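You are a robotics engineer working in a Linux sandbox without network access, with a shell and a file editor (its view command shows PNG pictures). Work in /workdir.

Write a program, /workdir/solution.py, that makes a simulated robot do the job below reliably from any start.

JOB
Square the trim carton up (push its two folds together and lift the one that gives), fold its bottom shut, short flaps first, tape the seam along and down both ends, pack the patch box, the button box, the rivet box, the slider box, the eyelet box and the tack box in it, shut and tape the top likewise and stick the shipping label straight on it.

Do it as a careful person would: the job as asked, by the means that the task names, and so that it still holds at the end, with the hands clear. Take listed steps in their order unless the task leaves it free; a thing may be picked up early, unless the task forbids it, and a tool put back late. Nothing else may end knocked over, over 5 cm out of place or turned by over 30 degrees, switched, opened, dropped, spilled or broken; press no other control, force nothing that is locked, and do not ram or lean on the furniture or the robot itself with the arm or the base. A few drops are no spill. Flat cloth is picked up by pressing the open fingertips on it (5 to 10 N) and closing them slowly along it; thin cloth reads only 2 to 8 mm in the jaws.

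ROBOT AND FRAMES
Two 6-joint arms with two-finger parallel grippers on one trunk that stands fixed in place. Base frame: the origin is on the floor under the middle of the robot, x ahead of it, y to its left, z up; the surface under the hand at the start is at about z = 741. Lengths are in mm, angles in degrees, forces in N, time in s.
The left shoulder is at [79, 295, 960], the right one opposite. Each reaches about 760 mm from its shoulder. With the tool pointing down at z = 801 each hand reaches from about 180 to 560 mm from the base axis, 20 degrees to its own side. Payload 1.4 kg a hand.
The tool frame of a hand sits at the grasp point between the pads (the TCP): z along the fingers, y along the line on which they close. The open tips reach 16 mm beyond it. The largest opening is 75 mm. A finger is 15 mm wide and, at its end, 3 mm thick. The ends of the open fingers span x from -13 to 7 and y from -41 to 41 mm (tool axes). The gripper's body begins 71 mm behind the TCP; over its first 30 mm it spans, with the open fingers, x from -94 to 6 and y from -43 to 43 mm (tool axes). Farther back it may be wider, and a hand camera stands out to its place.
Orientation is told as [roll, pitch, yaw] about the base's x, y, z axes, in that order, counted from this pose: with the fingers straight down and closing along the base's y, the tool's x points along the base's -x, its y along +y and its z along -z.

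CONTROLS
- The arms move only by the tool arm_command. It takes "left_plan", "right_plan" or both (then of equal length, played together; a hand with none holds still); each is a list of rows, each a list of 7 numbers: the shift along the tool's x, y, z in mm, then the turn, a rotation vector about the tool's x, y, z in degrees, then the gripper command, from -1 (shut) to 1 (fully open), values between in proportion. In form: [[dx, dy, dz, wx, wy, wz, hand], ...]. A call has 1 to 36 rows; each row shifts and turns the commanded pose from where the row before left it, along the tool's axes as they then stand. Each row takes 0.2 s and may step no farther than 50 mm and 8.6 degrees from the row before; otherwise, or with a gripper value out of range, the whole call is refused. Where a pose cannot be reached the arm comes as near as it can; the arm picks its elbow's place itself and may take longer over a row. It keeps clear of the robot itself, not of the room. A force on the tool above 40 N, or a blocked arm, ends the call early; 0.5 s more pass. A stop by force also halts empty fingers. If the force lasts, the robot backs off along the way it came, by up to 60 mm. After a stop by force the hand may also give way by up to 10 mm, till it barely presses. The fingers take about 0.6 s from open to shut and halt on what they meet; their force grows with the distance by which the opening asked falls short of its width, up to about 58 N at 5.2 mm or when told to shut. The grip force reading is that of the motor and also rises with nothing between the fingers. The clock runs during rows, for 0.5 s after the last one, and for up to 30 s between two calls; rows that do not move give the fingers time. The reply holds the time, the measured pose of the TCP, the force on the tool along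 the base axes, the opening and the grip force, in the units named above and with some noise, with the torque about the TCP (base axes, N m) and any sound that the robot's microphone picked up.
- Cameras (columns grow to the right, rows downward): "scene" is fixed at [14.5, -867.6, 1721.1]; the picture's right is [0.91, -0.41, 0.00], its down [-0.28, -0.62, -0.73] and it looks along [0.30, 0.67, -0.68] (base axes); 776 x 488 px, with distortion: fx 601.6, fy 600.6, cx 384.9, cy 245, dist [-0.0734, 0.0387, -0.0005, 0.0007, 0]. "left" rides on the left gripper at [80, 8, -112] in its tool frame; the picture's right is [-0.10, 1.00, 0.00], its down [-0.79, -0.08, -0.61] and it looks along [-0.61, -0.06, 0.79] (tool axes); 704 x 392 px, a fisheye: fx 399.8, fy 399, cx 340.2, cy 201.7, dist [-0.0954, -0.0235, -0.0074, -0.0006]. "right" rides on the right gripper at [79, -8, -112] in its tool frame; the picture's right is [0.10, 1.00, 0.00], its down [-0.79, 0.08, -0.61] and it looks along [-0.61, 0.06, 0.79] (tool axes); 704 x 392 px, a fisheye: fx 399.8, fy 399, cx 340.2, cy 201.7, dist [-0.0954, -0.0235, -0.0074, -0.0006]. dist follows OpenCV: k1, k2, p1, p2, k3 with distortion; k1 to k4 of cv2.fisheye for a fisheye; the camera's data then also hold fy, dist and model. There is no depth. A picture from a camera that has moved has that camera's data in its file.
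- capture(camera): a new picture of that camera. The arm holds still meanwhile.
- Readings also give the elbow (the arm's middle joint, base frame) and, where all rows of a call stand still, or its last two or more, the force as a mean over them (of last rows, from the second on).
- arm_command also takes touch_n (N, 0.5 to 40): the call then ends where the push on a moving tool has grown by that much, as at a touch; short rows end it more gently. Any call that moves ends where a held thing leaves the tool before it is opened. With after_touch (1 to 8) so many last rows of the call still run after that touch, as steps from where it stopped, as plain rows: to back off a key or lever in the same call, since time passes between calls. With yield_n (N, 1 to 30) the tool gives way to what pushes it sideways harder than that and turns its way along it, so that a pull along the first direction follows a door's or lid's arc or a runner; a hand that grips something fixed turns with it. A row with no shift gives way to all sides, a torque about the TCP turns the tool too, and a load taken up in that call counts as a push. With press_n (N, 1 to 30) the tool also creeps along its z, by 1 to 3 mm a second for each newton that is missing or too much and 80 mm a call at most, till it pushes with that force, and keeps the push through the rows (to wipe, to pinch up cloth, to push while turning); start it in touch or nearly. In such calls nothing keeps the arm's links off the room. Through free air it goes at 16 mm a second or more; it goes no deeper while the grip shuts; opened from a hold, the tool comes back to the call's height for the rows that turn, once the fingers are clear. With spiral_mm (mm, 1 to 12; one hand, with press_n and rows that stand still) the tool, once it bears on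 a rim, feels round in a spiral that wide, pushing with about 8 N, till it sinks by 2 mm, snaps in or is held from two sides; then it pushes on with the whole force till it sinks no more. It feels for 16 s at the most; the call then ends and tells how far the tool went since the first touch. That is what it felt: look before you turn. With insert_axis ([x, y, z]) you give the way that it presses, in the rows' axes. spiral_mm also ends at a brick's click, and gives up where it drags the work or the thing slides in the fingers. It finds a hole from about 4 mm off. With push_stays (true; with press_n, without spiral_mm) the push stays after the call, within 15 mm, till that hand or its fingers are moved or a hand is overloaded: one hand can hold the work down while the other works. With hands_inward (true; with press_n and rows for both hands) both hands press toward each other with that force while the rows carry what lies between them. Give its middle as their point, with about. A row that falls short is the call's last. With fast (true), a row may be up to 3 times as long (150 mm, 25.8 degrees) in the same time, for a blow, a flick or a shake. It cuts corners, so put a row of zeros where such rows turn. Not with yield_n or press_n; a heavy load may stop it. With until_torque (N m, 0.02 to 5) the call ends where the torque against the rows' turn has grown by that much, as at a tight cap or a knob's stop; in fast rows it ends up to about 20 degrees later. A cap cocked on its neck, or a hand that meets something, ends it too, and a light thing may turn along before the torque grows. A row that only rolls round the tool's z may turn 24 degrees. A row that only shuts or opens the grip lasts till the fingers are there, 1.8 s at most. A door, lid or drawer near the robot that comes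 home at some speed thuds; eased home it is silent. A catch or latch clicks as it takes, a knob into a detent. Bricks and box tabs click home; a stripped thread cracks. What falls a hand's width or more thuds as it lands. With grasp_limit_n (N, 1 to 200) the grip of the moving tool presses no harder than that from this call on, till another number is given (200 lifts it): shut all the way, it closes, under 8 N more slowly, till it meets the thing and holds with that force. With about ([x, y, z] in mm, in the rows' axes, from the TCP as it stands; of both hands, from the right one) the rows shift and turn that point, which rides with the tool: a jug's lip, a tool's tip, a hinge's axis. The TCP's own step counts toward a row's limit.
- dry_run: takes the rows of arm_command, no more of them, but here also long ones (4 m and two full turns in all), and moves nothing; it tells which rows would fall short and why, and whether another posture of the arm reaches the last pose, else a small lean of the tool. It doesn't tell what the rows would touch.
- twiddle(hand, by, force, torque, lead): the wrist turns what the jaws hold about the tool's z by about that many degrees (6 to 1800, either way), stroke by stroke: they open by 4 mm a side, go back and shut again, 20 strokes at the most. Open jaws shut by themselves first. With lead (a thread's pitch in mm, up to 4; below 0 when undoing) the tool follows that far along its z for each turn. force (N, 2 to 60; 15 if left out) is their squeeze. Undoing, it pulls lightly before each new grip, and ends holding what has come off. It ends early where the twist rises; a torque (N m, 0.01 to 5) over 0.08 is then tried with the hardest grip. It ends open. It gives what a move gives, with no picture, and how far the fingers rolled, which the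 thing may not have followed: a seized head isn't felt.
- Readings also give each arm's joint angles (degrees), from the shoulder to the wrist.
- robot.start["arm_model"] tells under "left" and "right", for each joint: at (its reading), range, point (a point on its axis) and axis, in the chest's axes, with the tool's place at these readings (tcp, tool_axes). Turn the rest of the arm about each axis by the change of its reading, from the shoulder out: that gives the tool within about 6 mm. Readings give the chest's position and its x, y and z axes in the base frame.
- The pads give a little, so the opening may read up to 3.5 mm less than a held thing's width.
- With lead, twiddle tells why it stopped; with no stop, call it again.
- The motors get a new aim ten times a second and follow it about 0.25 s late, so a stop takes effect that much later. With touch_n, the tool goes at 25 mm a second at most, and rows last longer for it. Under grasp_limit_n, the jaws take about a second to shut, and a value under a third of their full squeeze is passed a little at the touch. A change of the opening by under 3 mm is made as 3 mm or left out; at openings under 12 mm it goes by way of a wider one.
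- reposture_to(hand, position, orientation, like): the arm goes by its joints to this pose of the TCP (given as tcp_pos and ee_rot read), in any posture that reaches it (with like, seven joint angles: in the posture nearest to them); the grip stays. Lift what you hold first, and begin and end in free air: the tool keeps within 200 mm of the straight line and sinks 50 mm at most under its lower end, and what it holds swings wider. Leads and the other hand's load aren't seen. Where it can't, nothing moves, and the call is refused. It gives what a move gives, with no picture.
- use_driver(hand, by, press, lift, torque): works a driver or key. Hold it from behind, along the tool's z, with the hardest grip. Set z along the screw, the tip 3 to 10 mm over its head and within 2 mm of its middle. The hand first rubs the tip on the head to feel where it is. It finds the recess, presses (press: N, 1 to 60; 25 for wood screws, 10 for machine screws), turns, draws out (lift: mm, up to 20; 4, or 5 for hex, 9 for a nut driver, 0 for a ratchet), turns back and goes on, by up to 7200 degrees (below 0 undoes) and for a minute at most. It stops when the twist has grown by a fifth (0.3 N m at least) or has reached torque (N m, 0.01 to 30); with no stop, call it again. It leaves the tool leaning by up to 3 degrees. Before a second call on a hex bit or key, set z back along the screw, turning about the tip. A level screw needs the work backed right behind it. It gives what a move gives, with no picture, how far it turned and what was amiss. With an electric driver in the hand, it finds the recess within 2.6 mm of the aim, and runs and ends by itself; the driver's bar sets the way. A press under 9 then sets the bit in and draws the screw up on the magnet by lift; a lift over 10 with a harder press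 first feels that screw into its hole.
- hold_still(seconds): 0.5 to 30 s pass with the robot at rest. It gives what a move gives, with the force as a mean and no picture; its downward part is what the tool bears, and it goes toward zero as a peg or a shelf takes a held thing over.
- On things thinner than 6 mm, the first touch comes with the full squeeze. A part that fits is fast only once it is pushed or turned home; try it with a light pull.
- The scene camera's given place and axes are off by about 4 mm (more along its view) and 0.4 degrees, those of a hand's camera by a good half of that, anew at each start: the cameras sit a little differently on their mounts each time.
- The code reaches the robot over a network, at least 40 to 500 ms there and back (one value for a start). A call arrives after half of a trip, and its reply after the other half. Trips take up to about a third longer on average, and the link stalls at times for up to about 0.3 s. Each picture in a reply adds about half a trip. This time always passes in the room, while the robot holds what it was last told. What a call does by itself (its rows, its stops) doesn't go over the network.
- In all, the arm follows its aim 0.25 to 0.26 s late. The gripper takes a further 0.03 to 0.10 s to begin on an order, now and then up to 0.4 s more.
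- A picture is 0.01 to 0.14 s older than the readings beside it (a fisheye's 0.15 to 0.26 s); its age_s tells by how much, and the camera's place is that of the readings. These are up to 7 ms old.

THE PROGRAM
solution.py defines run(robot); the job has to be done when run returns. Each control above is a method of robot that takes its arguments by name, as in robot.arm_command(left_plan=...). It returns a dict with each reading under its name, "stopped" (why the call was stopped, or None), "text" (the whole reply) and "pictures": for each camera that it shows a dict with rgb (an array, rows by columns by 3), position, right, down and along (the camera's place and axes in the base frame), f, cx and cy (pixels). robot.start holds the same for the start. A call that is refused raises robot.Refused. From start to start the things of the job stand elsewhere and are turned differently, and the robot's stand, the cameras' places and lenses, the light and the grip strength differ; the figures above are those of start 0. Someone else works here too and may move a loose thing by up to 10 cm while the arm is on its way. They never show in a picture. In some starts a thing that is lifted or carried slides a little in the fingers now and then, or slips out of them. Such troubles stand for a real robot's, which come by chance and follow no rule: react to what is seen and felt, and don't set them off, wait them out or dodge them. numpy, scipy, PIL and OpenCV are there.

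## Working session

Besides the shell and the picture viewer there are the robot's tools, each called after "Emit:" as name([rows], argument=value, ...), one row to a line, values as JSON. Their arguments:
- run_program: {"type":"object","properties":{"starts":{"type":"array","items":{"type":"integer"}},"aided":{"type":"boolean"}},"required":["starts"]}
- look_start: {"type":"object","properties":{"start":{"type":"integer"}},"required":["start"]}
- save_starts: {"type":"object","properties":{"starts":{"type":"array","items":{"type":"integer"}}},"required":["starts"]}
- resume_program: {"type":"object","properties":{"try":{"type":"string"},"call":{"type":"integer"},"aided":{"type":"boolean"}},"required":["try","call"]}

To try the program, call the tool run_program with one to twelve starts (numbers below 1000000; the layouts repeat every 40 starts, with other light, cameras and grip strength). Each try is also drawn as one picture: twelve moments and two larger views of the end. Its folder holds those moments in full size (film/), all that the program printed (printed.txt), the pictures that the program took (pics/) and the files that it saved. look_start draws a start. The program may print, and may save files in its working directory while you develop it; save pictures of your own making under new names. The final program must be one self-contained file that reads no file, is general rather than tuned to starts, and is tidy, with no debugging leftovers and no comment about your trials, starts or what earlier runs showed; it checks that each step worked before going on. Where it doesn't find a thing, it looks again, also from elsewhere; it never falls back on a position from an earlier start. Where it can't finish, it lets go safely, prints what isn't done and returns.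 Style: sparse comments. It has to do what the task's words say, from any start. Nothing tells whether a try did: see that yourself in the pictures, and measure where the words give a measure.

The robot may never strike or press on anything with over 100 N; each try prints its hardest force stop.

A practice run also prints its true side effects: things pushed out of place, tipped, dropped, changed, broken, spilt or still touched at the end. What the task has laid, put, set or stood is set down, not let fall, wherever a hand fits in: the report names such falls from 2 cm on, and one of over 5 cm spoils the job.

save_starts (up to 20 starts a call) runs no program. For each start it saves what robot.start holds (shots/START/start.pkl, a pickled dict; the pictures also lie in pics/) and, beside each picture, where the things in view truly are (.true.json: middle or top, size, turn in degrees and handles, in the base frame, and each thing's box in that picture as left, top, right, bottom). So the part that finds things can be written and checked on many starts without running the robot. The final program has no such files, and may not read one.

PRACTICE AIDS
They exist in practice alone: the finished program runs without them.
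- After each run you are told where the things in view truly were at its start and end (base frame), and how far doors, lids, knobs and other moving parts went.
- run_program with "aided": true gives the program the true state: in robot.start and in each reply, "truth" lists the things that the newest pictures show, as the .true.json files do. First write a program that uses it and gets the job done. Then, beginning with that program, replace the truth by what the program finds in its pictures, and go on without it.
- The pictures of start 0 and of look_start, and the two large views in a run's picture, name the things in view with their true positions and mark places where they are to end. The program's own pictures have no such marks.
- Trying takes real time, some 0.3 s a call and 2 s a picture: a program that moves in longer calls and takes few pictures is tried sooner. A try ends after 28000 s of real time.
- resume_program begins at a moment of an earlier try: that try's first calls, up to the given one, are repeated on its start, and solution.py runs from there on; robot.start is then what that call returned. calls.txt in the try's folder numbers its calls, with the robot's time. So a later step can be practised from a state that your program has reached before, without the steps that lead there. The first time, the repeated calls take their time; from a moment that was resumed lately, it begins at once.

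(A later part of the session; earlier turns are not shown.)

Emit:
run_program(starts=[281,282,283,284,285,286,287,288,289,290])

```text
start 281: the program ran to its end; ended at 1270 s after 685 calls; force stops 0; side effects: none; picture: runs/136_start281/film.png
truly, at the start (base frame, mm): trim carton middle [342.0, -19.0, 743.0], turned -97.0 degrees; patch box middle [456.0, 438.0, 758.0], turned -52.0 degrees; trim carton inside top [298.0, -14.0, 829.0], turned -97.0 degrees; button box middle [512.0, 243.0, 757.0], turned -115.0 degrees; rivet box middle [247.0, 388.0, 755.0], turned -45.0 degrees; slider box middle [533.0, 341.0, 755.0], turned -175.0 degrees; eyelet box middle [378.0, 281.0, 754.0], turned -123.0 degrees; tack box middle [584.0, -9.0, 754.0], turned 135.0 degrees; shipping label middle [567.0, -272.0, 815.0], turned -91.0 degrees; trim carton back wall middle [322.0, -188.0, 753.0], turned to 178.0 degrees (shut 90.0, open 0.0); trim carton left wall middle [347.0, 16.0, 750.0], turned to 2.0 degrees (shut 90.0, open 0.0); trim carton front bottom flap middle [249.0, -8.0, 743.0], turned to 0.0 degrees (shut 90.0, open 0.0); trim carton back bottom flap middle [229.0, -177.0, 753.0], turned to 0.0 degrees (shut 90.0, open 0.0); trim carton left bottom flap middle [257.0, 26.0, 750.0], turned to 0.0 degrees (shut 90.0, open 0.0); trim carton front top flap middle [436.0, -30.0, 743.0], turned to 0.0 degrees (shut 90.0, open 0.0); trim carton back top flap middle [415.0, -199.0, 753.0], turned to 0.0 degrees (shut 90.0, open 0.0)
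truly, at the end (base frame, mm): trim carton middle [503.0, -15.0, 793.0], turned -103.0 degrees; shipping label middle [372.0, 13.0, 846.0], turned -13.0 degrees; trim carton right top flap middle [399.0, -74.0, 835.0], turned to 96.2 degrees (shut 90.0, open 0.0); trim carton back top flap middle [375.0, 9.0, 844.0], turned to 90.3 degrees (shut 90.0, open 0.0); trim carton left top flap middle [438.0, 79.0, 837.0], turned to 94.3 degrees (shut 90.0, open 0.0); trim carton right wall middle [390.0, -116.0, 793.0], turned to 87.7 degrees (shut 90.0, open 0.0); trim carton back wall middle [333.0, 19.0, 793.0], turned to 92.3 degrees (shut 90.0, open 0.0); trim carton front top flap middle [462.0, -5.0, 844.0], turned to 90.3 degrees (shut 90.0, open 0.0); trim carton left wall middle [446.0, 121.0, 793.0], turned to 87.7 degrees (shut 90.0, open 0.0)
truly, parts that move: trim carton back wall turns from 90 (shut) to 0 (open) degrees: 178 at the start, 45 to 178 on the way, 92.3 at the end; trim carton left wall turns from 90 (shut) to 0 (open) degrees: 2 at the start, 2 to 135 on the way, 87.7 at the end; trim carton front bottom flap turns from 90 (shut) to 0 (open) degrees: 0 at the start, -1.4 to 90.4 on the way, 90 at the end; trim carton back bottom flap turns from 90 (shut) to 0 (open) degrees: 0 at the start, 0 to 90.5 on the way, 90 at the end; trim carton left bottom flap turns from 90 (shut) to 0 (open) degrees: 0 at the start, 0 to 164.7 on the way, 91.7 at the end; trim carton front top flap turns from 90 (shut) to 0 (open) degrees: 0 at the start, 0 to 90.4 on the way, 90.3 at the end; trim carton back top flap turns from 90 (shut) to 0 (open) degrees: 0 at the start, -0.6 to 90.4 on the way, 90.3 at the end; trim carton left top flap turns from 90 (shut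) to 0 (open) degrees: 0 at the start, 0 to 163.3 on the way, 94.3 at the end
The carton is packed, taped and labelled.

start 282: the program ran to its end; ended at 1463 s after 680 calls; force stops 0; side effects: none; picture: runs/136_start282/film.png
truly, at the start (base frame, mm): trim carton middle [453.0, 23.0, 743.0], turned -85.0 degrees; patch box middle [511.0, 215.0, 758.0], turned 114.0 degrees; trim carton inside top [408.0, 19.0, 829.0], turned -85.0 degrees; button box middle [377.0, 221.0, 757.0], turned -176.0 degrees; rivet box middle [315.0, 308.0, 755.0], turned 86.0 degrees; slider box middle [503.0, 320.0, 755.0], turned -102.0 degrees; eyelet box middle [622.0, 213.0, 754.0], turned -16.0 degrees; tack box middle [385.0, 351.0, 754.0], turned -140.0 degrees; shipping label middle [538.0, -352.0, 815.0], turned -94.0 degrees; trim carton front bottom flap middle [359.0, 15.0, 743.0], turned to 0.0 degrees (shut 90.0, open 0.0); trim carton left bottom flap middle [360.0, 51.0, 750.0], turned to 0.0 degrees (shut 90.0, open 0.0); trim carton back bottom flap middle [373.0, -154.0, 753.0], turned to 0.0 degrees (shut 90.0, open 0.0); trim carton left wall middle [450.0, 58.0, 750.0], turned to 2.0 degrees (shut 90.0, open 0.0); trim carton back wall middle [466.0, -146.0, 753.0], turned to 178.0 degrees (shut 90.0, open 0.0); trim carton left top flap middle [540.0, 65.0, 750.0], turned to 0.0 degrees (shut 90.0, open 0.0); trim carton front top flap middle [546.0, 30.0, 743.0], turned to 0.0 degrees (shut 90.0, open 0.0)
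truly, at the end (base frame, mm): trim carton middle [506.0, -16.0, 793.0], turned -104.0 degrees; shipping label middle [375.0, 13.0, 846.0], turned -15.0 degrees; trim carton right top flap middle [400.0, -74.0, 835.0], turned to 96.7 degrees (shut 90.0, open 0.0); trim carton back top flap middle [378.0, 10.0, 844.0], turned to 90.3 degrees (shut 90.0, open 0.0); trim carton left top flap middle [442.0, 79.0, 835.0], turned to 96.8 degrees (shut 90.0, open 0.0); trim carton right wall middle [390.0, -116.0, 793.0], turned to 87.7 degrees (shut 90.0, open 0.0); trim carton back wall middle [336.0, 21.0, 793.0], turned to 92.3 degrees (shut 90.0, open 0.0); trim carton front top flap middle [464.0, -5.0, 844.0], turned to 90.3 degrees (shut 90.0, open 0.0); trim carton left wall middle [451.0, 120.0, 793.0], turned to 87.7 degrees (shut 90.0, open 0.0); trim carton back bottom flap middle [378.0, 10.0, 743.0], turned to 90.0 degrees (shut 90.0, open 0.0)
truly, parts that move: trim carton front bottom flap turns from 90 (shut) to 0 (open) degrees: 0 at the start, -0.6 to 90.5 on the way, 90 at the end; trim carton left bottom flap turns from 90 (shut) to 0 (open) degrees: 0 at the start, 0 to 169.8 on the way, 95.3 at the end; trim carton back bottom flap turns from 90 (shut) to 0 (open) degrees: 0 at the start, 0 to 90.4 on the way, 90 at the end; trim carton left wall turns from 90 (shut) to 0 (open) degrees: 2 at the start, 2 to 135 on the way, 87.7 at the end; trim carton back wall turns from 90 (shut) to 0 (open) degrees: 178 at the start, 45 to 178 on the way, 92.3 at the end; trim carton left top flap turns from 90 (shut) to 0 (open) degrees: 0 at the start, 0 to 164.3 on the way, 96.8 at the end; trim carton front top flap turns from 90 (shut) to 0 (open) degrees: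 0 at the start, 0 to 90.4 on the way, 90.3 at the end; trim carton back top flap turns from 90 (shut) to 0 (open) degrees: 0 at the start, -1 to 90.5 on the way, 90.3 at the end
The carton is packed, taped and labelled.

start 283: the program ran to its end; ended at 1628 s after 697 calls; force stops 0; side effects: none; picture: runs/136_start283/film.png
truly, at the start (base frame, mm): trim carton middle [462.0, -82.0, 743.0], turned -87.0 degrees; patch box middle [710.0, 221.0, 758.0], turned -60.0 degrees; trim carton inside top [417.0, -84.0, 829.0], turned -87.0 degrees; button box middle [416.0, 364.0, 757.0], turned 39.0 degrees; rivet box middle [369.0, 121.0, 755.0], turned -10.0 degrees; slider box middle [369.0, 206.0, 755.0], turned -163.0 degrees; eyelet box middle [551.0, 203.0, 754.0], turned 8.0 degrees; tack box middle [584.0, 285.0, 754.0], turned -96.0 degrees; shipping label middle [643.0, -463.0, 815.0], turned -63.0 degrees; trim carton left bottom flap middle [370.0, -52.0, 750.0], turned to 0.0 degrees (shut 90.0, open 0.0); trim carton front bottom flap middle [368.0, -87.0, 743.0], turned to 0.0 degrees (shut 90.0, open 0.0); trim carton left wall middle [460.0, -47.0, 750.0], turned to 2.0 degrees (shut 90.0, open 0.0); trim carton back bottom flap middle [377.0, -257.0, 753.0], turned to 0.0 degrees (shut 90.0, open 0.0); trim carton right bottom flap middle [383.0, -291.0, 746.0], turned to -0.0 degrees (shut 90.0, open 0.0); trim carton back wall middle [471.0, -252.0, 753.0], turned to 178.0 degrees (shut 90.0, open 0.0); trim carton left top flap middle [550.0, -42.0, 750.0], turned to 0.0 degrees (shut 90.0, open 0.0)
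truly, at the end (base frame, mm): trim carton middle [505.0, -17.0, 793.0], turned -104.0 degrees; shipping label middle [374.0, 10.0, 846.0], turned -13.0 degrees; trim carton right top flap middle [399.0, -76.0, 835.0], turned to 96.4 degrees (shut 90.0, open 0.0); trim carton back top flap middle [376.0, 7.0, 844.0], turned to 90.3 degrees (shut 90.0, open 0.0); trim carton left top flap middle [439.0, 76.0, 836.0], turned to 95.5 degrees (shut 90.0, open 0.0); trim carton right wall middle [391.0, -118.0, 793.0], turned to 87.7 degrees (shut 90.0, open 0.0); trim carton back wall middle [334.0, 17.0, 793.0], turned to 92.3 degrees (shut 90.0, open 0.0); trim carton front top flap middle [463.0, -7.0, 844.0], turned to 90.3 degrees (shut 90.0, open 0.0); trim carton left wall middle [448.0, 119.0, 793.0], turned to 87.7 degrees (shut 90.0, open 0.0)
truly, parts that move: trim carton left bottom flap turns from 90 (shut) to 0 (open) degrees: 0 at the start, 0 to 164.6 on the way, 92 at the end; trim carton front bottom flap turns from 90 (shut) to 0 (open) degrees: 0 at the start, -1.4 to 90.5 on the way, 90 at the end; trim carton left wall turns from 90 (shut) to 0 (open) degrees: 2 at the start, 2 to 135 on the way, 87.7 at the end; trim carton back bottom flap turns from 90 (shut) to 0 (open) degrees: 0 at the start, 0 to 90.4 on the way, 90 at the end; trim carton right bottom flap turns from 90 (shut) to 0 (open) degrees: -0 at the start, -0 to 160.6 on the way, 92.3 at the end; trim carton back wall turns from 90 (shut) to 0 (open) degrees: 178 at the start, 45 to 178 on the way, 92.3 at the end; trim carton left top flap turns from 90 (shut) to 0 (open) degrees: 0 at the start, 0 to 161.3 on the way, 95.5 at the end; trim carton front top flap turns from 90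 (shut) to 0 (open) degrees: 0 at the start, -0.2 to 90.4 on the way, 90.3 at the end
The carton is packed, taped and labelled.

start 284: the program ran to its end; ended at 1507 s after 711 calls; force stops 0; side effects: none; picture: runs/136_start284/film.png
truly, at the start (base frame, mm): trim carton middle [383.0, -156.0, 743.0], turned -87.0 degrees; patch box middle [352.0, 107.0, 758.0], turned -91.0 degrees; trim carton inside top [339.0, -159.0, 829.0], turned -87.0 degrees; button box middle [420.0, 200.0, 757.0], turned 48.0 degrees; rivet box middle [263.0, 120.0, 755.0], turned 94.0 degrees; slider box middle [604.0, 83.0, 755.0], turned -53.0 degrees; eyelet box middle [646.0, 258.0, 754.0], turned -143.0 degrees; tack box middle [450.0, 108.0, 754.0], turned 40.0 degrees; shipping label middle [528.0, -514.0, 815.0], turned -80.0 degrees; trim carton left wall middle [381.0, -121.0, 750.0], turned to 2.0 degrees (shut 90.0, open 0.0); trim carton left bottom flap middle [292.0, -126.0, 750.0], turned to 0.0 degrees (shut 90.0, open 0.0); trim carton front bottom flap middle [289.0, -161.0, 743.0], turned to 0.0 degrees (shut 90.0, open 0.0); trim carton left top flap middle [471.0, -117.0, 750.0], turned to 0.0 degrees (shut 90.0, open 0.0); trim carton front top flap middle [477.0, -152.0, 743.0], turned to 0.0 degrees (shut 90.0, open 0.0); trim carton back wall middle [391.0, -326.0, 753.0], turned to 178.0 degrees (shut 90.0, open 0.0); trim carton back bottom flap middle [298.0, -331.0, 753.0], turned to 0.0 degrees (shut 90.0, open 0.0)
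truly, at the end (base frame, mm): trim carton middle [503.0, -18.0, 793.0], turned -105.0 degrees; shipping label middle [370.0, 9.0, 846.0], turned -15.0 degrees; trim carton right top flap middle [396.0, -75.0, 835.0], turned to 96.5 degrees (shut 90.0, open 0.0); trim carton back top flap middle [375.0, 9.0, 844.0], turned to 90.3 degrees (shut 90.0, open 0.0); trim carton left top flap middle [440.0, 77.0, 837.0], turned to 94.5 degrees (shut 90.0, open 0.0); trim carton right wall middle [387.0, -117.0, 793.0], turned to 87.7 degrees (shut 90.0, open 0.0); trim carton back wall middle [333.0, 20.0, 793.0], turned to 92.3 degrees (shut 90.0, open 0.0); trim carton front top flap middle [461.0, -7.0, 844.0], turned to 90.3 degrees (shut 90.0, open 0.0); trim carton left wall middle [449.0, 119.0, 793.0], turned to 87.7 degrees (shut 90.0, open 0.0)
truly, parts that move: trim carton left wall turns from 90 (shut) to 0 (open) degrees: 2 at the start, 2 to 135 on the way, 87.7 at the end; trim carton left bottom flap turns from 90 (shut) to 0 (open) degrees: 0 at the start, 0 to 169.8 on the way, 95.1 at the end; trim carton front bottom flap turns from 90 (shut) to 0 (open) degrees: 0 at the start, -1.2 to 90.5 on the way, 90 at the end; trim carton left top flap turns from 90 (shut) to 0 (open) degrees: 0 at the start, 0 to 162 on the way, 94.5 at the end; trim carton front top flap turns from 90 (shut) to 0 (open) degrees: 0 at the start, 0 to 90.4 on the way, 90.3 at the end; trim carton back wall turns from 90 (shut) to 0 (open) degrees: 178 at the start, 45 to 178 on the way, 92.3 at the end; trim carton back bottom flap turns from 90 (shut) to 0 (open) degrees: 0 at the start, 0 to 90.5 on the way, 90 at the end; trim carton back top flap turns from 90 (shut)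 to 0 (open) degrees: 0 at the start, -1.8 to 90.5 on the way, 90.3 at the end
The carton is packed, taped and labelled.

start 285: the program ran to its end; ended at 1810 s after 875 calls; force stops 0; side effects: none; picture: runs/136_start285/film.png
truly, at the start (base frame, mm): trim carton middle [466.0, 71.0, 743.0], turned -88.0 degrees; patch box middle [614.0, 432.0, 758.0], turned -42.0 degrees; trim carton inside top [421.0, 69.0, 829.0], turned -88.0 degrees; button box middle [502.0, 502.0, 757.0], turned -113.0 degrees; rivet box middle [321.0, 325.0, 755.0], turned 88.0 degrees; slider box middle [412.0, 406.0, 755.0], turned 147.0 degrees; eyelet box middle [521.0, 358.0, 754.0], turned -137.0 degrees; tack box middle [708.0, 171.0, 754.0], turned 140.0 degrees; shipping label middle [582.0, -309.0, 815.0], turned -83.0 degrees; trim carton back bottom flap middle [378.0, -102.0, 753.0], turned to 0.0 degrees (shut 90.0, open 0.0); trim carton front bottom flap middle [372.0, 68.0, 743.0], turned to 0.0 degrees (shut 90.0, open 0.0); trim carton left bottom flap middle [375.0, 103.0, 750.0], turned to 0.0 degrees (shut 90.0, open 0.0); trim carton back wall middle [472.0, -99.0, 753.0], turned to 178.0 degrees (shut 90.0, open 0.0); trim carton left wall middle [465.0, 106.0, 750.0], turned to 2.0 degrees (shut 90.0, open 0.0); trim carton back top flap middle [565.0, -96.0, 753.0], turned to 0.0 degrees (shut 90.0, open 0.0); trim carton left top flap middle [555.0, 109.0, 750.0], turned to 0.0 degrees (shut 90.0, open 0.0)
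truly, at the end (base frame, mm): trim carton middle [507.0, -16.0, 793.0], turned -103.0 degrees; shipping label middle [375.0, 10.0, 846.0], turned -12.0 degrees; trim carton right top flap middle [402.0, -77.0, 836.0], turned to 95.7 degrees (shut 90.0, open 0.0); trim carton back top flap middle [378.0, 6.0, 844.0], turned to 90.3 degrees (shut 90.0, open 0.0); trim carton right wall middle [394.0, -119.0, 793.0], turned to 87.7 degrees (shut 90.0, open 0.0); trim carton left top flap middle [441.0, 77.0, 837.0], turned to 94.9 degrees (shut 90.0, open 0.0); trim carton back wall middle [336.0, 16.0, 793.0], turned to 92.3 degrees (shut 90.0, open 0.0); trim carton front top flap middle [465.0, -7.0, 844.0], turned to 90.3 degrees (shut 90.0, open 0.0); trim carton left wall middle [448.0, 119.0, 793.0], turned to 87.7 degrees (shut 90.0, open 0.0)
truly, parts that move: trim carton back bottom flap turns from 90 (shut) to 0 (open) degrees: 0 at the start, -0.7 to 90.5 on the way, 90 at the end; trim carton front bottom flap turns from 90 (shut) to 0 (open) degrees: 0 at the start, -0.4 to 90.4 on the way, 90 at the end; trim carton left bottom flap turns from 90 (shut) to 0 (open) degrees: 0 at the start, 0 to 162.6 on the way, 91.6 at the end; trim carton back wall turns from 90 (shut) to 0 (open) degrees: 178 at the start, 45 to 178 on the way, 92.3 at the end; trim carton left wall turns from 90 (shut) to 0 (open) degrees: 2 at the start, 2 to 135 on the way, 87.7 at the end; trim carton back top flap turns from 90 (shut) to 0 (open) degrees: 0 at the start, -1.4 to 90.5 on the way, 90.3 at the end; trim carton left top flap turns from 90 (shut) to 0 (open) degrees: 0 at the start, 0 to 162.9 on the way, 94.9 at the end; trim carton front top flap turns from 90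 (shut) to 0 (open) degrees: 0 at the start, 0 to 90.4 on the way, 90.3 at the end
The carton is packed, taped and labelled.

start 286: the program ran to its end; ended at 1328 s after 692 calls; force stops 0; side effects: none; picture: runs/136_start286/film.png
truly, at the start (base frame, mm): trim carton middle [462.0, -83.0, 743.0], turned -113.0 degrees; patch box middle [575.0, 169.0, 758.0], turned 164.0 degrees; trim carton inside top [421.0, -66.0, 829.0], turned -113.0 degrees; button box middle [389.0, 138.0, 757.0], turned 0.0 degrees; rivet box middle [449.0, 224.0, 755.0], turned -52.0 degrees; slider box middle [294.0, 305.0, 755.0], turned 178.0 degrees; eyelet box middle [591.0, 302.0, 754.0], turned 178.0 degrees; tack box middle [679.0, 185.0, 754.0], turned 3.0 degrees; shipping label middle [523.0, -462.0, 815.0], turned -88.0 degrees; trim carton back bottom flap middle [309.0, -203.0, 753.0], turned to 0.0 degrees (shut 90.0, open 0.0); trim carton right bottom flap middle [299.0, -237.0, 746.0], turned to -0.0 degrees (shut 90.0, open 0.0); trim carton front bottom flap middle [376.0, -47.0, 743.0], turned to 0.0 degrees (shut 90.0, open 0.0); trim carton left bottom flap middle [393.0, -16.0, 750.0], turned to 0.0 degrees (shut 90.0, open 0.0); folded small jeans middle [353.0, 828.0, 779.0], turned -179.0 degrees; trim carton back wall middle [396.0, -240.0, 753.0], turned to 178.0 degrees (shut 90.0, open 0.0); folded small jeans middle [359.0, 819.0, 753.0], turned 179.0 degrees
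truly, at the end (base frame, mm): trim carton middle [502.0, -19.0, 793.0], turned -104.0 degrees; shipping label middle [374.0, 10.0, 846.0], turned -15.0 degrees; trim carton right top flap middle [396.0, -77.0, 835.0], turned to 96.5 degrees (shut 90.0, open 0.0); trim carton back top flap middle [374.0, 7.0, 844.0], turned to 90.4 degrees (shut 90.0, open 0.0); trim carton right wall middle [387.0, -119.0, 793.0], turned to 87.7 degrees (shut 90.0, open 0.0); trim carton left top flap middle [438.0, 75.0, 836.0], turned to 95.4 degrees (shut 90.0, open 0.0); trim carton back wall middle [332.0, 18.0, 793.0], turned to 92.3 degrees (shut 90.0, open 0.0); trim carton front top flap middle [460.0, -8.0, 844.0], turned to 90.3 degrees (shut 90.0, open 0.0); trim carton left wall middle [447.0, 118.0, 793.0], turned to 87.7 degrees (shut 90.0, open 0.0)
truly, parts that move: trim carton back bottom flap turns from 90 (shut) to 0 (open) degrees: 0 at the start, 0 to 90.5 on the way, 90 at the end; trim carton right bottom flap turns from 90 (shut) to 0 (open) degrees: -0 at the start, -0 to 161.3 on the way, 93.9 at the end; trim carton front bottom flap turns from 90 (shut) to 0 (open) degrees: 0 at the start, -1.4 to 90.4 on the way, 90 at the end; trim carton left bottom flap turns from 90 (shut) to 0 (open) degrees: 0 at the start, 0 to 164.1 on the way, 91.7 at the end; trim carton back wall turns from 90 (shut) to 0 (open) degrees: 178 at the start, 45 to 178 on the way, 92.3 at the end; trim carton left wall turns from 90 (shut) to 0 (open) degrees: 2 at the start, 2 to 135 on the way, 87.7 at the end; trim carton right wall turns from 90 (shut) to 0 (open) degrees: 2 at the start, 2 to 135 on the way, 87.7 at the end; trim carton left top flap turns from 90 (shut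) to 0 (open) degrees: 0 at the start, 0 to 163.7 on the way, 95.4 at the end
The carton is packed, taped and labelled.

start 287: the program ran to its end; ended at 1361 s after 711 calls; force stops 0; side effects: none; picture: runs/136_start287/film.png
truly, at the start (base frame, mm): trim carton middle [406.0, -35.0, 743.0], turned -93.0 degrees; patch box middle [633.0, 15.0, 759.0], turned -124.0 degrees; trim carton inside top [361.0, -33.0, 829.0], turned -93.0 degrees; button box middle [359.0, 185.0, 757.0], turned 148.0 degrees; rivet box middle [633.0, 206.0, 755.0], turned -108.0 degrees; slider box middle [594.0, 301.0, 755.0], turned -48.0 degrees; eyelet box middle [635.0, -131.0, 754.0], turned 81.0 degrees; tack box middle [361.0, 346.0, 754.0], turned 72.0 degrees; shipping label middle [516.0, -414.0, 815.0], turned -85.0 degrees; trim carton left bottom flap middle [318.0, 5.0, 750.0], turned to 0.0 degrees (shut 90.0, open 0.0); trim carton left wall middle [408.0, 1.0, 750.0], turned to 2.0 degrees (shut 90.0, open 0.0); trim carton front bottom flap middle [312.0, -30.0, 743.0], turned to 0.0 degrees (shut 90.0, open 0.0); trim carton back bottom flap middle [305.0, -200.0, 753.0], turned to 0.0 degrees (shut 90.0, open 0.0); trim carton right bottom flap middle [307.0, -235.0, 746.0], turned to -0.0 degrees (shut 90.0, open 0.0); trim carton left top flap middle [497.0, -3.0, 750.0], turned to 0.0 degrees (shut 90.0, open 0.0); trim carton back wall middle [398.0, -204.0, 753.0], turned to 178.0 degrees (shut 90.0, open 0.0)
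truly, at the end (base frame, mm): trim carton middle [504.0, -16.0, 793.0], turned -105.0 degrees; shipping label middle [374.0, 13.0, 846.0], turned -15.0 degrees; trim carton back top flap middle [377.0, 11.0, 844.0], turned to 90.3 degrees (shut 90.0, open 0.0); trim carton right top flap middle [398.0, -73.0, 835.0], turned to 96.2 degrees (shut 90.0, open 0.0); trim carton left top flap middle [441.0, 79.0, 837.0], turned to 94.1 degrees (shut 90.0, open 0.0); trim carton right wall middle [389.0, -115.0, 793.0], turned to 87.7 degrees (shut 90.0, open 0.0); trim carton back wall middle [335.0, 22.0, 793.0], turned to 92.3 degrees (shut 90.0, open 0.0); trim carton left wall middle [450.0, 121.0, 793.0], turned to 87.7 degrees (shut 90.0, open 0.0); trim carton front top flap middle [463.0, -5.0, 844.0], turned to 90.3 degrees (shut 90.0, open 0.0)
truly, parts that move: trim carton left bottom flap turns from 90 (shut) to 0 (open) degrees: 0 at the start, 0 to 165.1 on the way, 92.2 at the end; trim carton left wall turns from 90 (shut) to 0 (open) degrees: 2 at the start, 2 to 135 on the way, 87.7 at the end; trim carton front bottom flap turns from 90 (shut) to 0 (open) degrees: 0 at the start, -0.6 to 90.5 on the way, 90 at the end; trim carton back bottom flap turns from 90 (shut) to 0 (open) degrees: 0 at the start, 0 to 90.4 on the way, 90 at the end; trim carton right bottom flap turns from 90 (shut) to 0 (open) degrees: -0 at the start, -0 to 159.9 on the way, 93.5 at the end; trim carton left top flap turns from 90 (shut) to 0 (open) degrees: 0 at the start, 0 to 163.1 on the way, 94.1 at the end; trim carton back wall turns from 90 (shut) to 0 (open) degrees: 178 at the start, 45 to 178 on the way, 92.3 at the end; trim carton front top flap turns from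 90 (shut) to 0 (open) degrees: 0 at the start, 0 to 90.4 on the way, 90.3 at the end
The carton is packed, taped and labelled.

start 288: the program ran to its end; ended at 1447 s after 692 calls; force stops 0; side effects: none; picture: runs/136_start288/film.png
truly, at the start (base frame, mm): trim carton middle [328.0, -55.0, 743.0], turned -86.0 degrees; patch box middle [538.0, 180.0, 758.0], turned -111.0 degrees; trim carton inside top [284.0, -58.0, 829.0], turned -86.0 degrees; button box middle [229.0, 138.0, 758.0], turned 151.0 degrees; rivet box middle [507.0, 343.0, 755.0], turned -122.0 degrees; slider box middle [345.0, 192.0, 755.0], turned 60.0 degrees; eyelet box middle [276.0, 301.0, 754.0], turned -40.0 degrees; tack box middle [565.0, -18.0, 755.0], turned 16.0 degrees; shipping label middle [450.0, -415.0, 815.0], turned -90.0 degrees; trim carton left wall middle [326.0, -20.0, 750.0], turned to 2.0 degrees (shut 90.0, open 0.0); trim carton back wall middle [339.0, -224.0, 753.0], turned to 178.0 degrees (shut 90.0, open 0.0); trim carton front bottom flap middle [235.0, -61.0, 743.0], turned to 0.0 degrees (shut 90.0, open 0.0); trim carton left bottom flap middle [237.0, -25.0, 750.0], turned to 0.0 degrees (shut 90.0, open 0.0); trim carton front top flap middle [422.0, -49.0, 743.0], turned to 0.0 degrees (shut 90.0, open 0.0); trim carton left top flap middle [416.0, -14.0, 750.0], turned to 0.0 degrees (shut 90.0, open 0.0); trim carton back bottom flap middle [245.0, -230.0, 753.0], turned to 0.0 degrees (shut 90.0, open 0.0)
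truly, at the end (base frame, mm): trim carton middle [505.0, -19.0, 793.0], turned -105.0 degrees; shipping label middle [380.0, 12.0, 846.0], turned -17.0 degrees; trim carton right top flap middle [398.0, -75.0, 836.0], turned to 96.1 degrees (shut 90.0, open 0.0); trim carton back top flap middle [377.0, 9.0, 844.0], turned to 90.3 degrees (shut 90.0, open 0.0); trim carton right wall middle [388.0, -116.0, 793.0], turned to 87.7 degrees (shut 90.0, open 0.0); trim carton left top flap middle [442.0, 77.0, 837.0], turned to 94.5 degrees (shut 90.0, open 0.0); trim carton front top flap middle [463.0, -7.0, 844.0], turned to 90.3 degrees (shut 90.0, open 0.0); trim carton back wall middle [336.0, 21.0, 793.0], turned to 92.3 degrees (shut 90.0, open 0.0); trim carton left wall middle [452.0, 119.0, 793.0], turned to 87.7 degrees (shut 90.0, open 0.0); label feeder middle [511.0, -415.0, 777.0], turned -90.0 degrees
truly, parts that move: trim carton left wall turns from 90 (shut) to 0 (open) degrees: 2 at the start, 2 to 135 on the way, 87.7 at the end; trim carton back wall turns from 90 (shut) to 0 (open) degrees: 178 at the start, 45 to 178 on the way, 92.3 at the end; trim carton front bottom flap turns from 90 (shut) to 0 (open) degrees: 0 at the start, -0.4 to 90.5 on the way, 90 at the end; trim carton left bottom flap turns from 90 (shut) to 0 (open) degrees: 0 at the start, 0 to 169.2 on the way, 95.2 at the end; trim carton front top flap turns from 90 (shut) to 0 (open) degrees: 0 at the start, 0 to 90.4 on the way, 90.3 at the end; trim carton left top flap turns from 90 (shut) to 0 (open) degrees: 0 at the start, 0 to 161.2 on the way, 94.5 at the end; trim carton back bottom flap turns from 90 (shut) to 0 (open) degrees: 0 at the start, 0 to 90.4 on the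 way, 90 at the end; trim carton back top flap turns from 90 (shut) to 0 (open) degrees: 0 at the start, -0.1 to 90.4 on the way, 90.3 at the end
The carton is packed, taped and labelled.

start 289: the program ran to its end; ended at 1262 s after 693 calls; force stops 0; side effects: none; picture: runs/136_start289/film.png
truly, at the start (base frame, mm): trim carton middle [369.0, -14.0, 743.0], turned -104.0 degrees; patch box middle [495.0, 460.0, 758.0], turned 147.0 degrees; trim carton inside top [326.0, -3.0, 829.0], turned -104.0 degrees; button box middle [303.0, 292.0, 757.0], turned 35.0 degrees; rivet box middle [440.0, 270.0, 755.0], turned 159.0 degrees; slider box middle [338.0, 199.0, 756.0], turned -100.0 degrees; eyelet box middle [248.0, 182.0, 755.0], turned -26.0 degrees; tack box middle [582.0, -1.0, 754.0], turned 1.0 degrees; shipping label middle [571.0, -299.0, 815.0], turned -116.0 degrees; trim carton front bottom flap middle [278.0, 9.0, 743.0], turned to 0.0 degrees (shut 90.0, open 0.0); trim carton left bottom flap middle [291.0, 42.0, 750.0], turned to 0.0 degrees (shut 90.0, open 0.0); trim carton back bottom flap middle [236.0, -155.0, 753.0], turned to 0.0 degrees (shut 90.0, open 0.0); trim carton left wall middle [378.0, 20.0, 750.0], turned to 2.0 degrees (shut 90.0, open 0.0); trim carton back wall middle [327.0, -179.0, 753.0], turned to 178.0 degrees (shut 90.0, open 0.0); trim carton front top flap middle [460.0, -37.0, 743.0], turned to 0.0 degrees (shut 90.0, open 0.0); trim carton left top flap middle [465.0, -2.0, 750.0], turned to 0.0 degrees (shut 90.0, open 0.0)
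truly, at the end (base frame, mm): trim carton middle [504.0, -17.0, 793.0], turned -105.0 degrees; shipping label middle [377.0, 15.0, 846.0], turned -14.0 degrees; trim carton right top flap middle [398.0, -74.0, 836.0], turned to 95.5 degrees (shut 90.0, open 0.0); trim carton back top flap middle [376.0, 10.0, 844.0], turned to 90.3 degrees (shut 90.0, open 0.0); trim carton left top flap middle [441.0, 78.0, 838.0], turned to 93.3 degrees (shut 90.0, open 0.0); trim carton right wall middle [388.0, -116.0, 793.0], turned to 87.7 degrees (shut 90.0, open 0.0); trim carton back wall middle [334.0, 21.0, 793.0], turned to 92.3 degrees (shut 90.0, open 0.0); trim carton left wall middle [450.0, 120.0, 793.0], turned to 87.7 degrees (shut 90.0, open 0.0); trim carton front top flap middle [462.0, -6.0, 844.0], turned to 90.2 degrees (shut 90.0, open 0.0)
truly, parts that move: trim carton front bottom flap turns from 90 (shut) to 0 (open) degrees: 0 at the start, -1.5 to 90.5 on the way, 90 at the end; trim carton left bottom flap turns from 90 (shut) to 0 (open) degrees: 0 at the start, 0 to 168 on the way, 93.5 at the end; trim carton back bottom flap turns from 90 (shut) to 0 (open) degrees: 0 at the start, 0 to 90.4 on the way, 90 at the end; trim carton left wall turns from 90 (shut) to 0 (open) degrees: 2 at the start, 2 to 135 on the way, 87.7 at the end; trim carton back wall turns from 90 (shut) to 0 (open) degrees: 178 at the start, 45 to 178 on the way, 92.3 at the end; trim carton front top flap turns from 90 (shut) to 0 (open) degrees: 0 at the start, 0 to 90.4 on the way, 90.2 at the end; trim carton left top flap turns from 90 (shut) to 0 (open) degrees: 0 at the start, 0 to 161.9 on the way, 93.3 at the end; trim carton back top flap turns from 90 (shut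) to 0 (open) degrees: 0 at the start, -1.5 to 90.5 on the way, 90.3 at the end
The carton is packed, taped and labelled.

start 290: the program ran to its end; ended at 1466 s after 709 calls; force stops 0; side effects: none; picture: runs/136_start290/film.png
truly, at the start (base frame, mm): trim carton middle [455.0, -32.0, 743.0], turned -99.0 degrees; patch box middle [311.0, 314.0, 758.0], turned -26.0 degrees; trim carton inside top [411.0, -25.0, 829.0], turned -99.0 degrees; button box middle [631.0, 198.0, 757.0], turned -42.0 degrees; rivet box middle [488.0, 338.0, 755.0], turned -135.0 degrees; slider box middle [515.0, 255.0, 755.0], turned 17.0 degrees; eyelet box middle [321.0, 188.0, 754.0], turned 6.0 degrees; tack box middle [406.0, 292.0, 754.0], turned -110.0 degrees; shipping label middle [529.0, -416.0, 815.0], turned -82.0 degrees; trim carton front bottom flap middle [362.0, -17.0, 743.0], turned to 0.0 degrees (shut 90.0, open 0.0); trim carton left bottom flap middle [372.0, 17.0, 750.0], turned to 0.0 degrees (shut 90.0, open 0.0); trim carton back bottom flap middle [336.0, -185.0, 753.0], turned to 0.0 degrees (shut 90.0, open 0.0); trim carton left wall middle [460.0, 3.0, 750.0], turned to 2.0 degrees (shut 90.0, open 0.0); trim carton right bottom flap middle [335.0, -221.0, 746.0], turned to -0.0 degrees (shut 90.0, open 0.0); trim carton back wall middle [429.0, -200.0, 753.0], turned to 178.0 degrees (shut 90.0, open 0.0); trim carton right wall middle [423.0, -235.0, 746.0], turned to 2.0 degrees (shut 90.0, open 0.0)
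truly, at the end (base frame, mm): trim carton middle [505.0, -17.0, 793.0], turned -105.0 degrees; shipping label middle [378.0, 16.0, 846.0], turned -14.0 degrees; trim carton right top flap middle [399.0, -73.0, 836.0], turned to 95.7 degrees (shut 90.0, open 0.0); trim carton back top flap middle [378.0, 11.0, 844.0], turned to 90.3 degrees (shut 90.0, open 0.0); trim carton right wall middle [389.0, -115.0, 793.0], turned to 87.7 degrees (shut 90.0, open 0.0); trim carton left top flap middle [443.0, 78.0, 837.0], turned to 94.3 degrees (shut 90.0, open 0.0); trim carton back wall middle [336.0, 22.0, 793.0], turned to 92.3 degrees (shut 90.0, open 0.0); trim carton front top flap middle [464.0, -6.0, 844.0], turned to 90.3 degrees (shut 90.0, open 0.0); trim carton left wall middle [453.0, 120.0, 793.0], turned to 87.7 degrees (shut 90.0, open 0.0)
truly, parts that move: trim carton front bottom flap turns from 90 (shut) to 0 (open) degrees: 0 at the start, -0.7 to 90.5 on the way, 90 at the end; trim carton left bottom flap turns from 90 (shut) to 0 (open) degrees: 0 at the start, 0 to 169 on the way, 94.3 at the end; trim carton back bottom flap turns from 90 (shut) to 0 (open) degrees: 0 at the start, 0 to 90.5 on the way, 90 at the end; trim carton left wall turns from 90 (shut) to 0 (open) degrees: 2 at the start, 2 to 135 on the way, 87.7 at the end; trim carton right bottom flap turns from 90 (shut) to 0 (open) degrees: -0 at the start, -0 to 159.7 on the way, 92.9 at the end; trim carton back wall turns from 90 (shut) to 0 (open) degrees: 178 at the start, 45 to 178 on the way, 92.3 at the end; trim carton right wall turns from 90 (shut) to 0 (open) degrees: 2 at the start, 2 to 135 on the way, 87.7 at the end; trim carton left top flap turns from 90 (shut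) to 0 (open) degrees: 0 at the start, 0 to 161.6 on the way, 94.3 at the end
The carton is packed, taped and labelled.
```

```bash
cd /workdir && cmp solution.py old/final_136.py && echo same; python3 -m py_compile solution.py && echo compiles; cd /workdir/tmp && timeout 60 python3 ends.py 136; ls -l m.png
```

```text
same
compiles
-rw-r--r-- 1 agent agent 1662319 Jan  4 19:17 m.png
```

View /workdir/tmp/m.png

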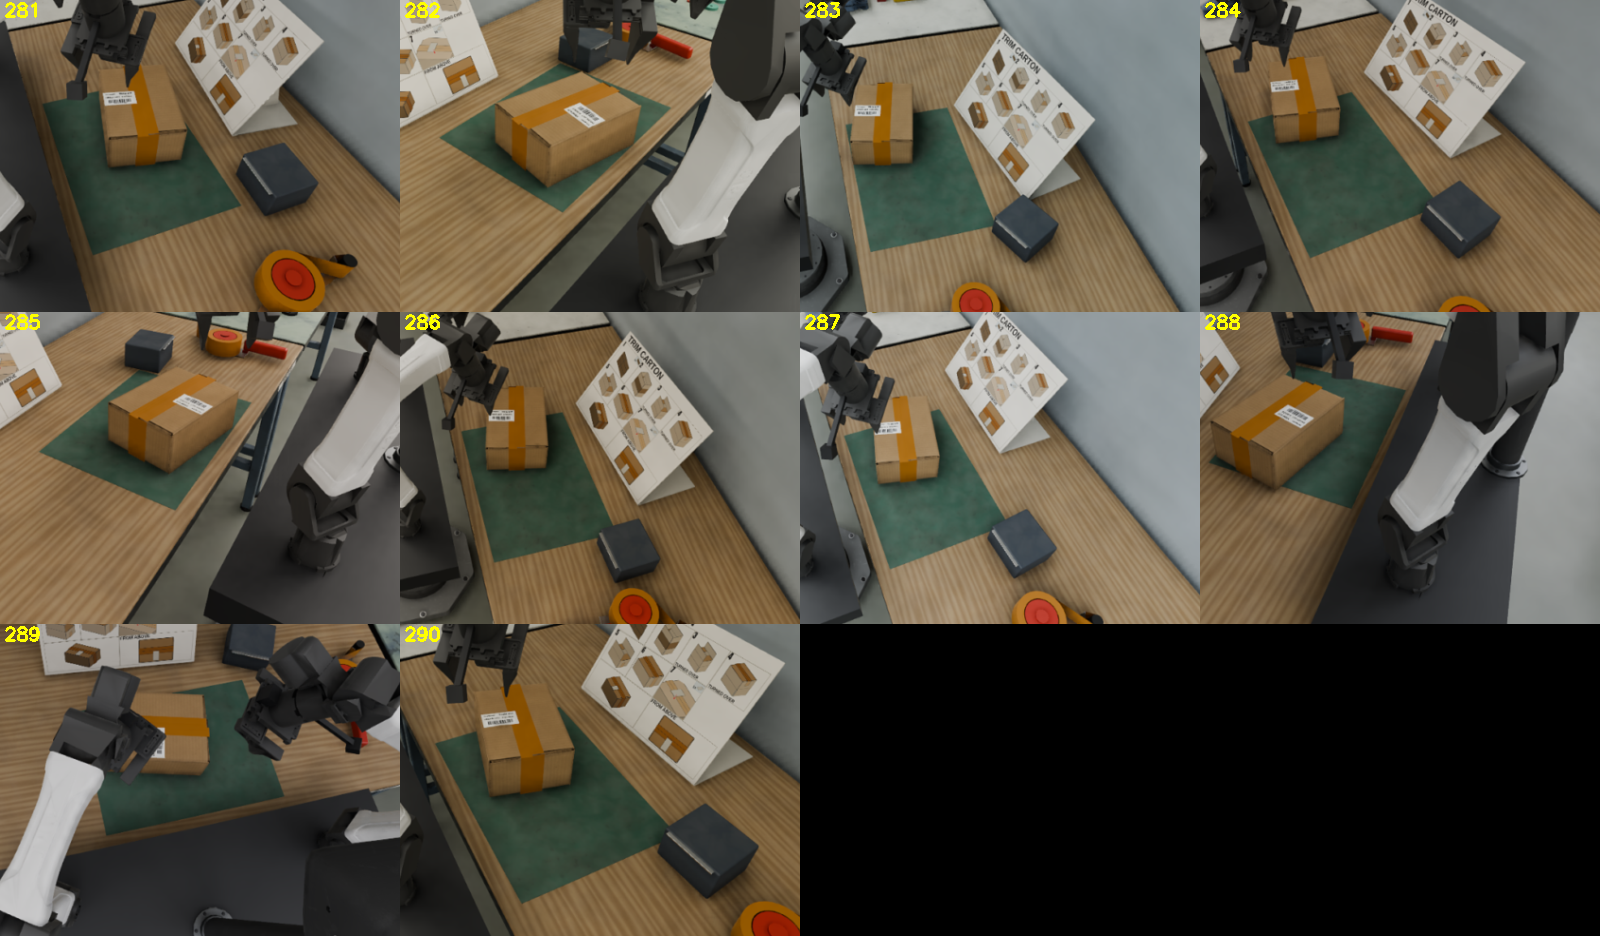

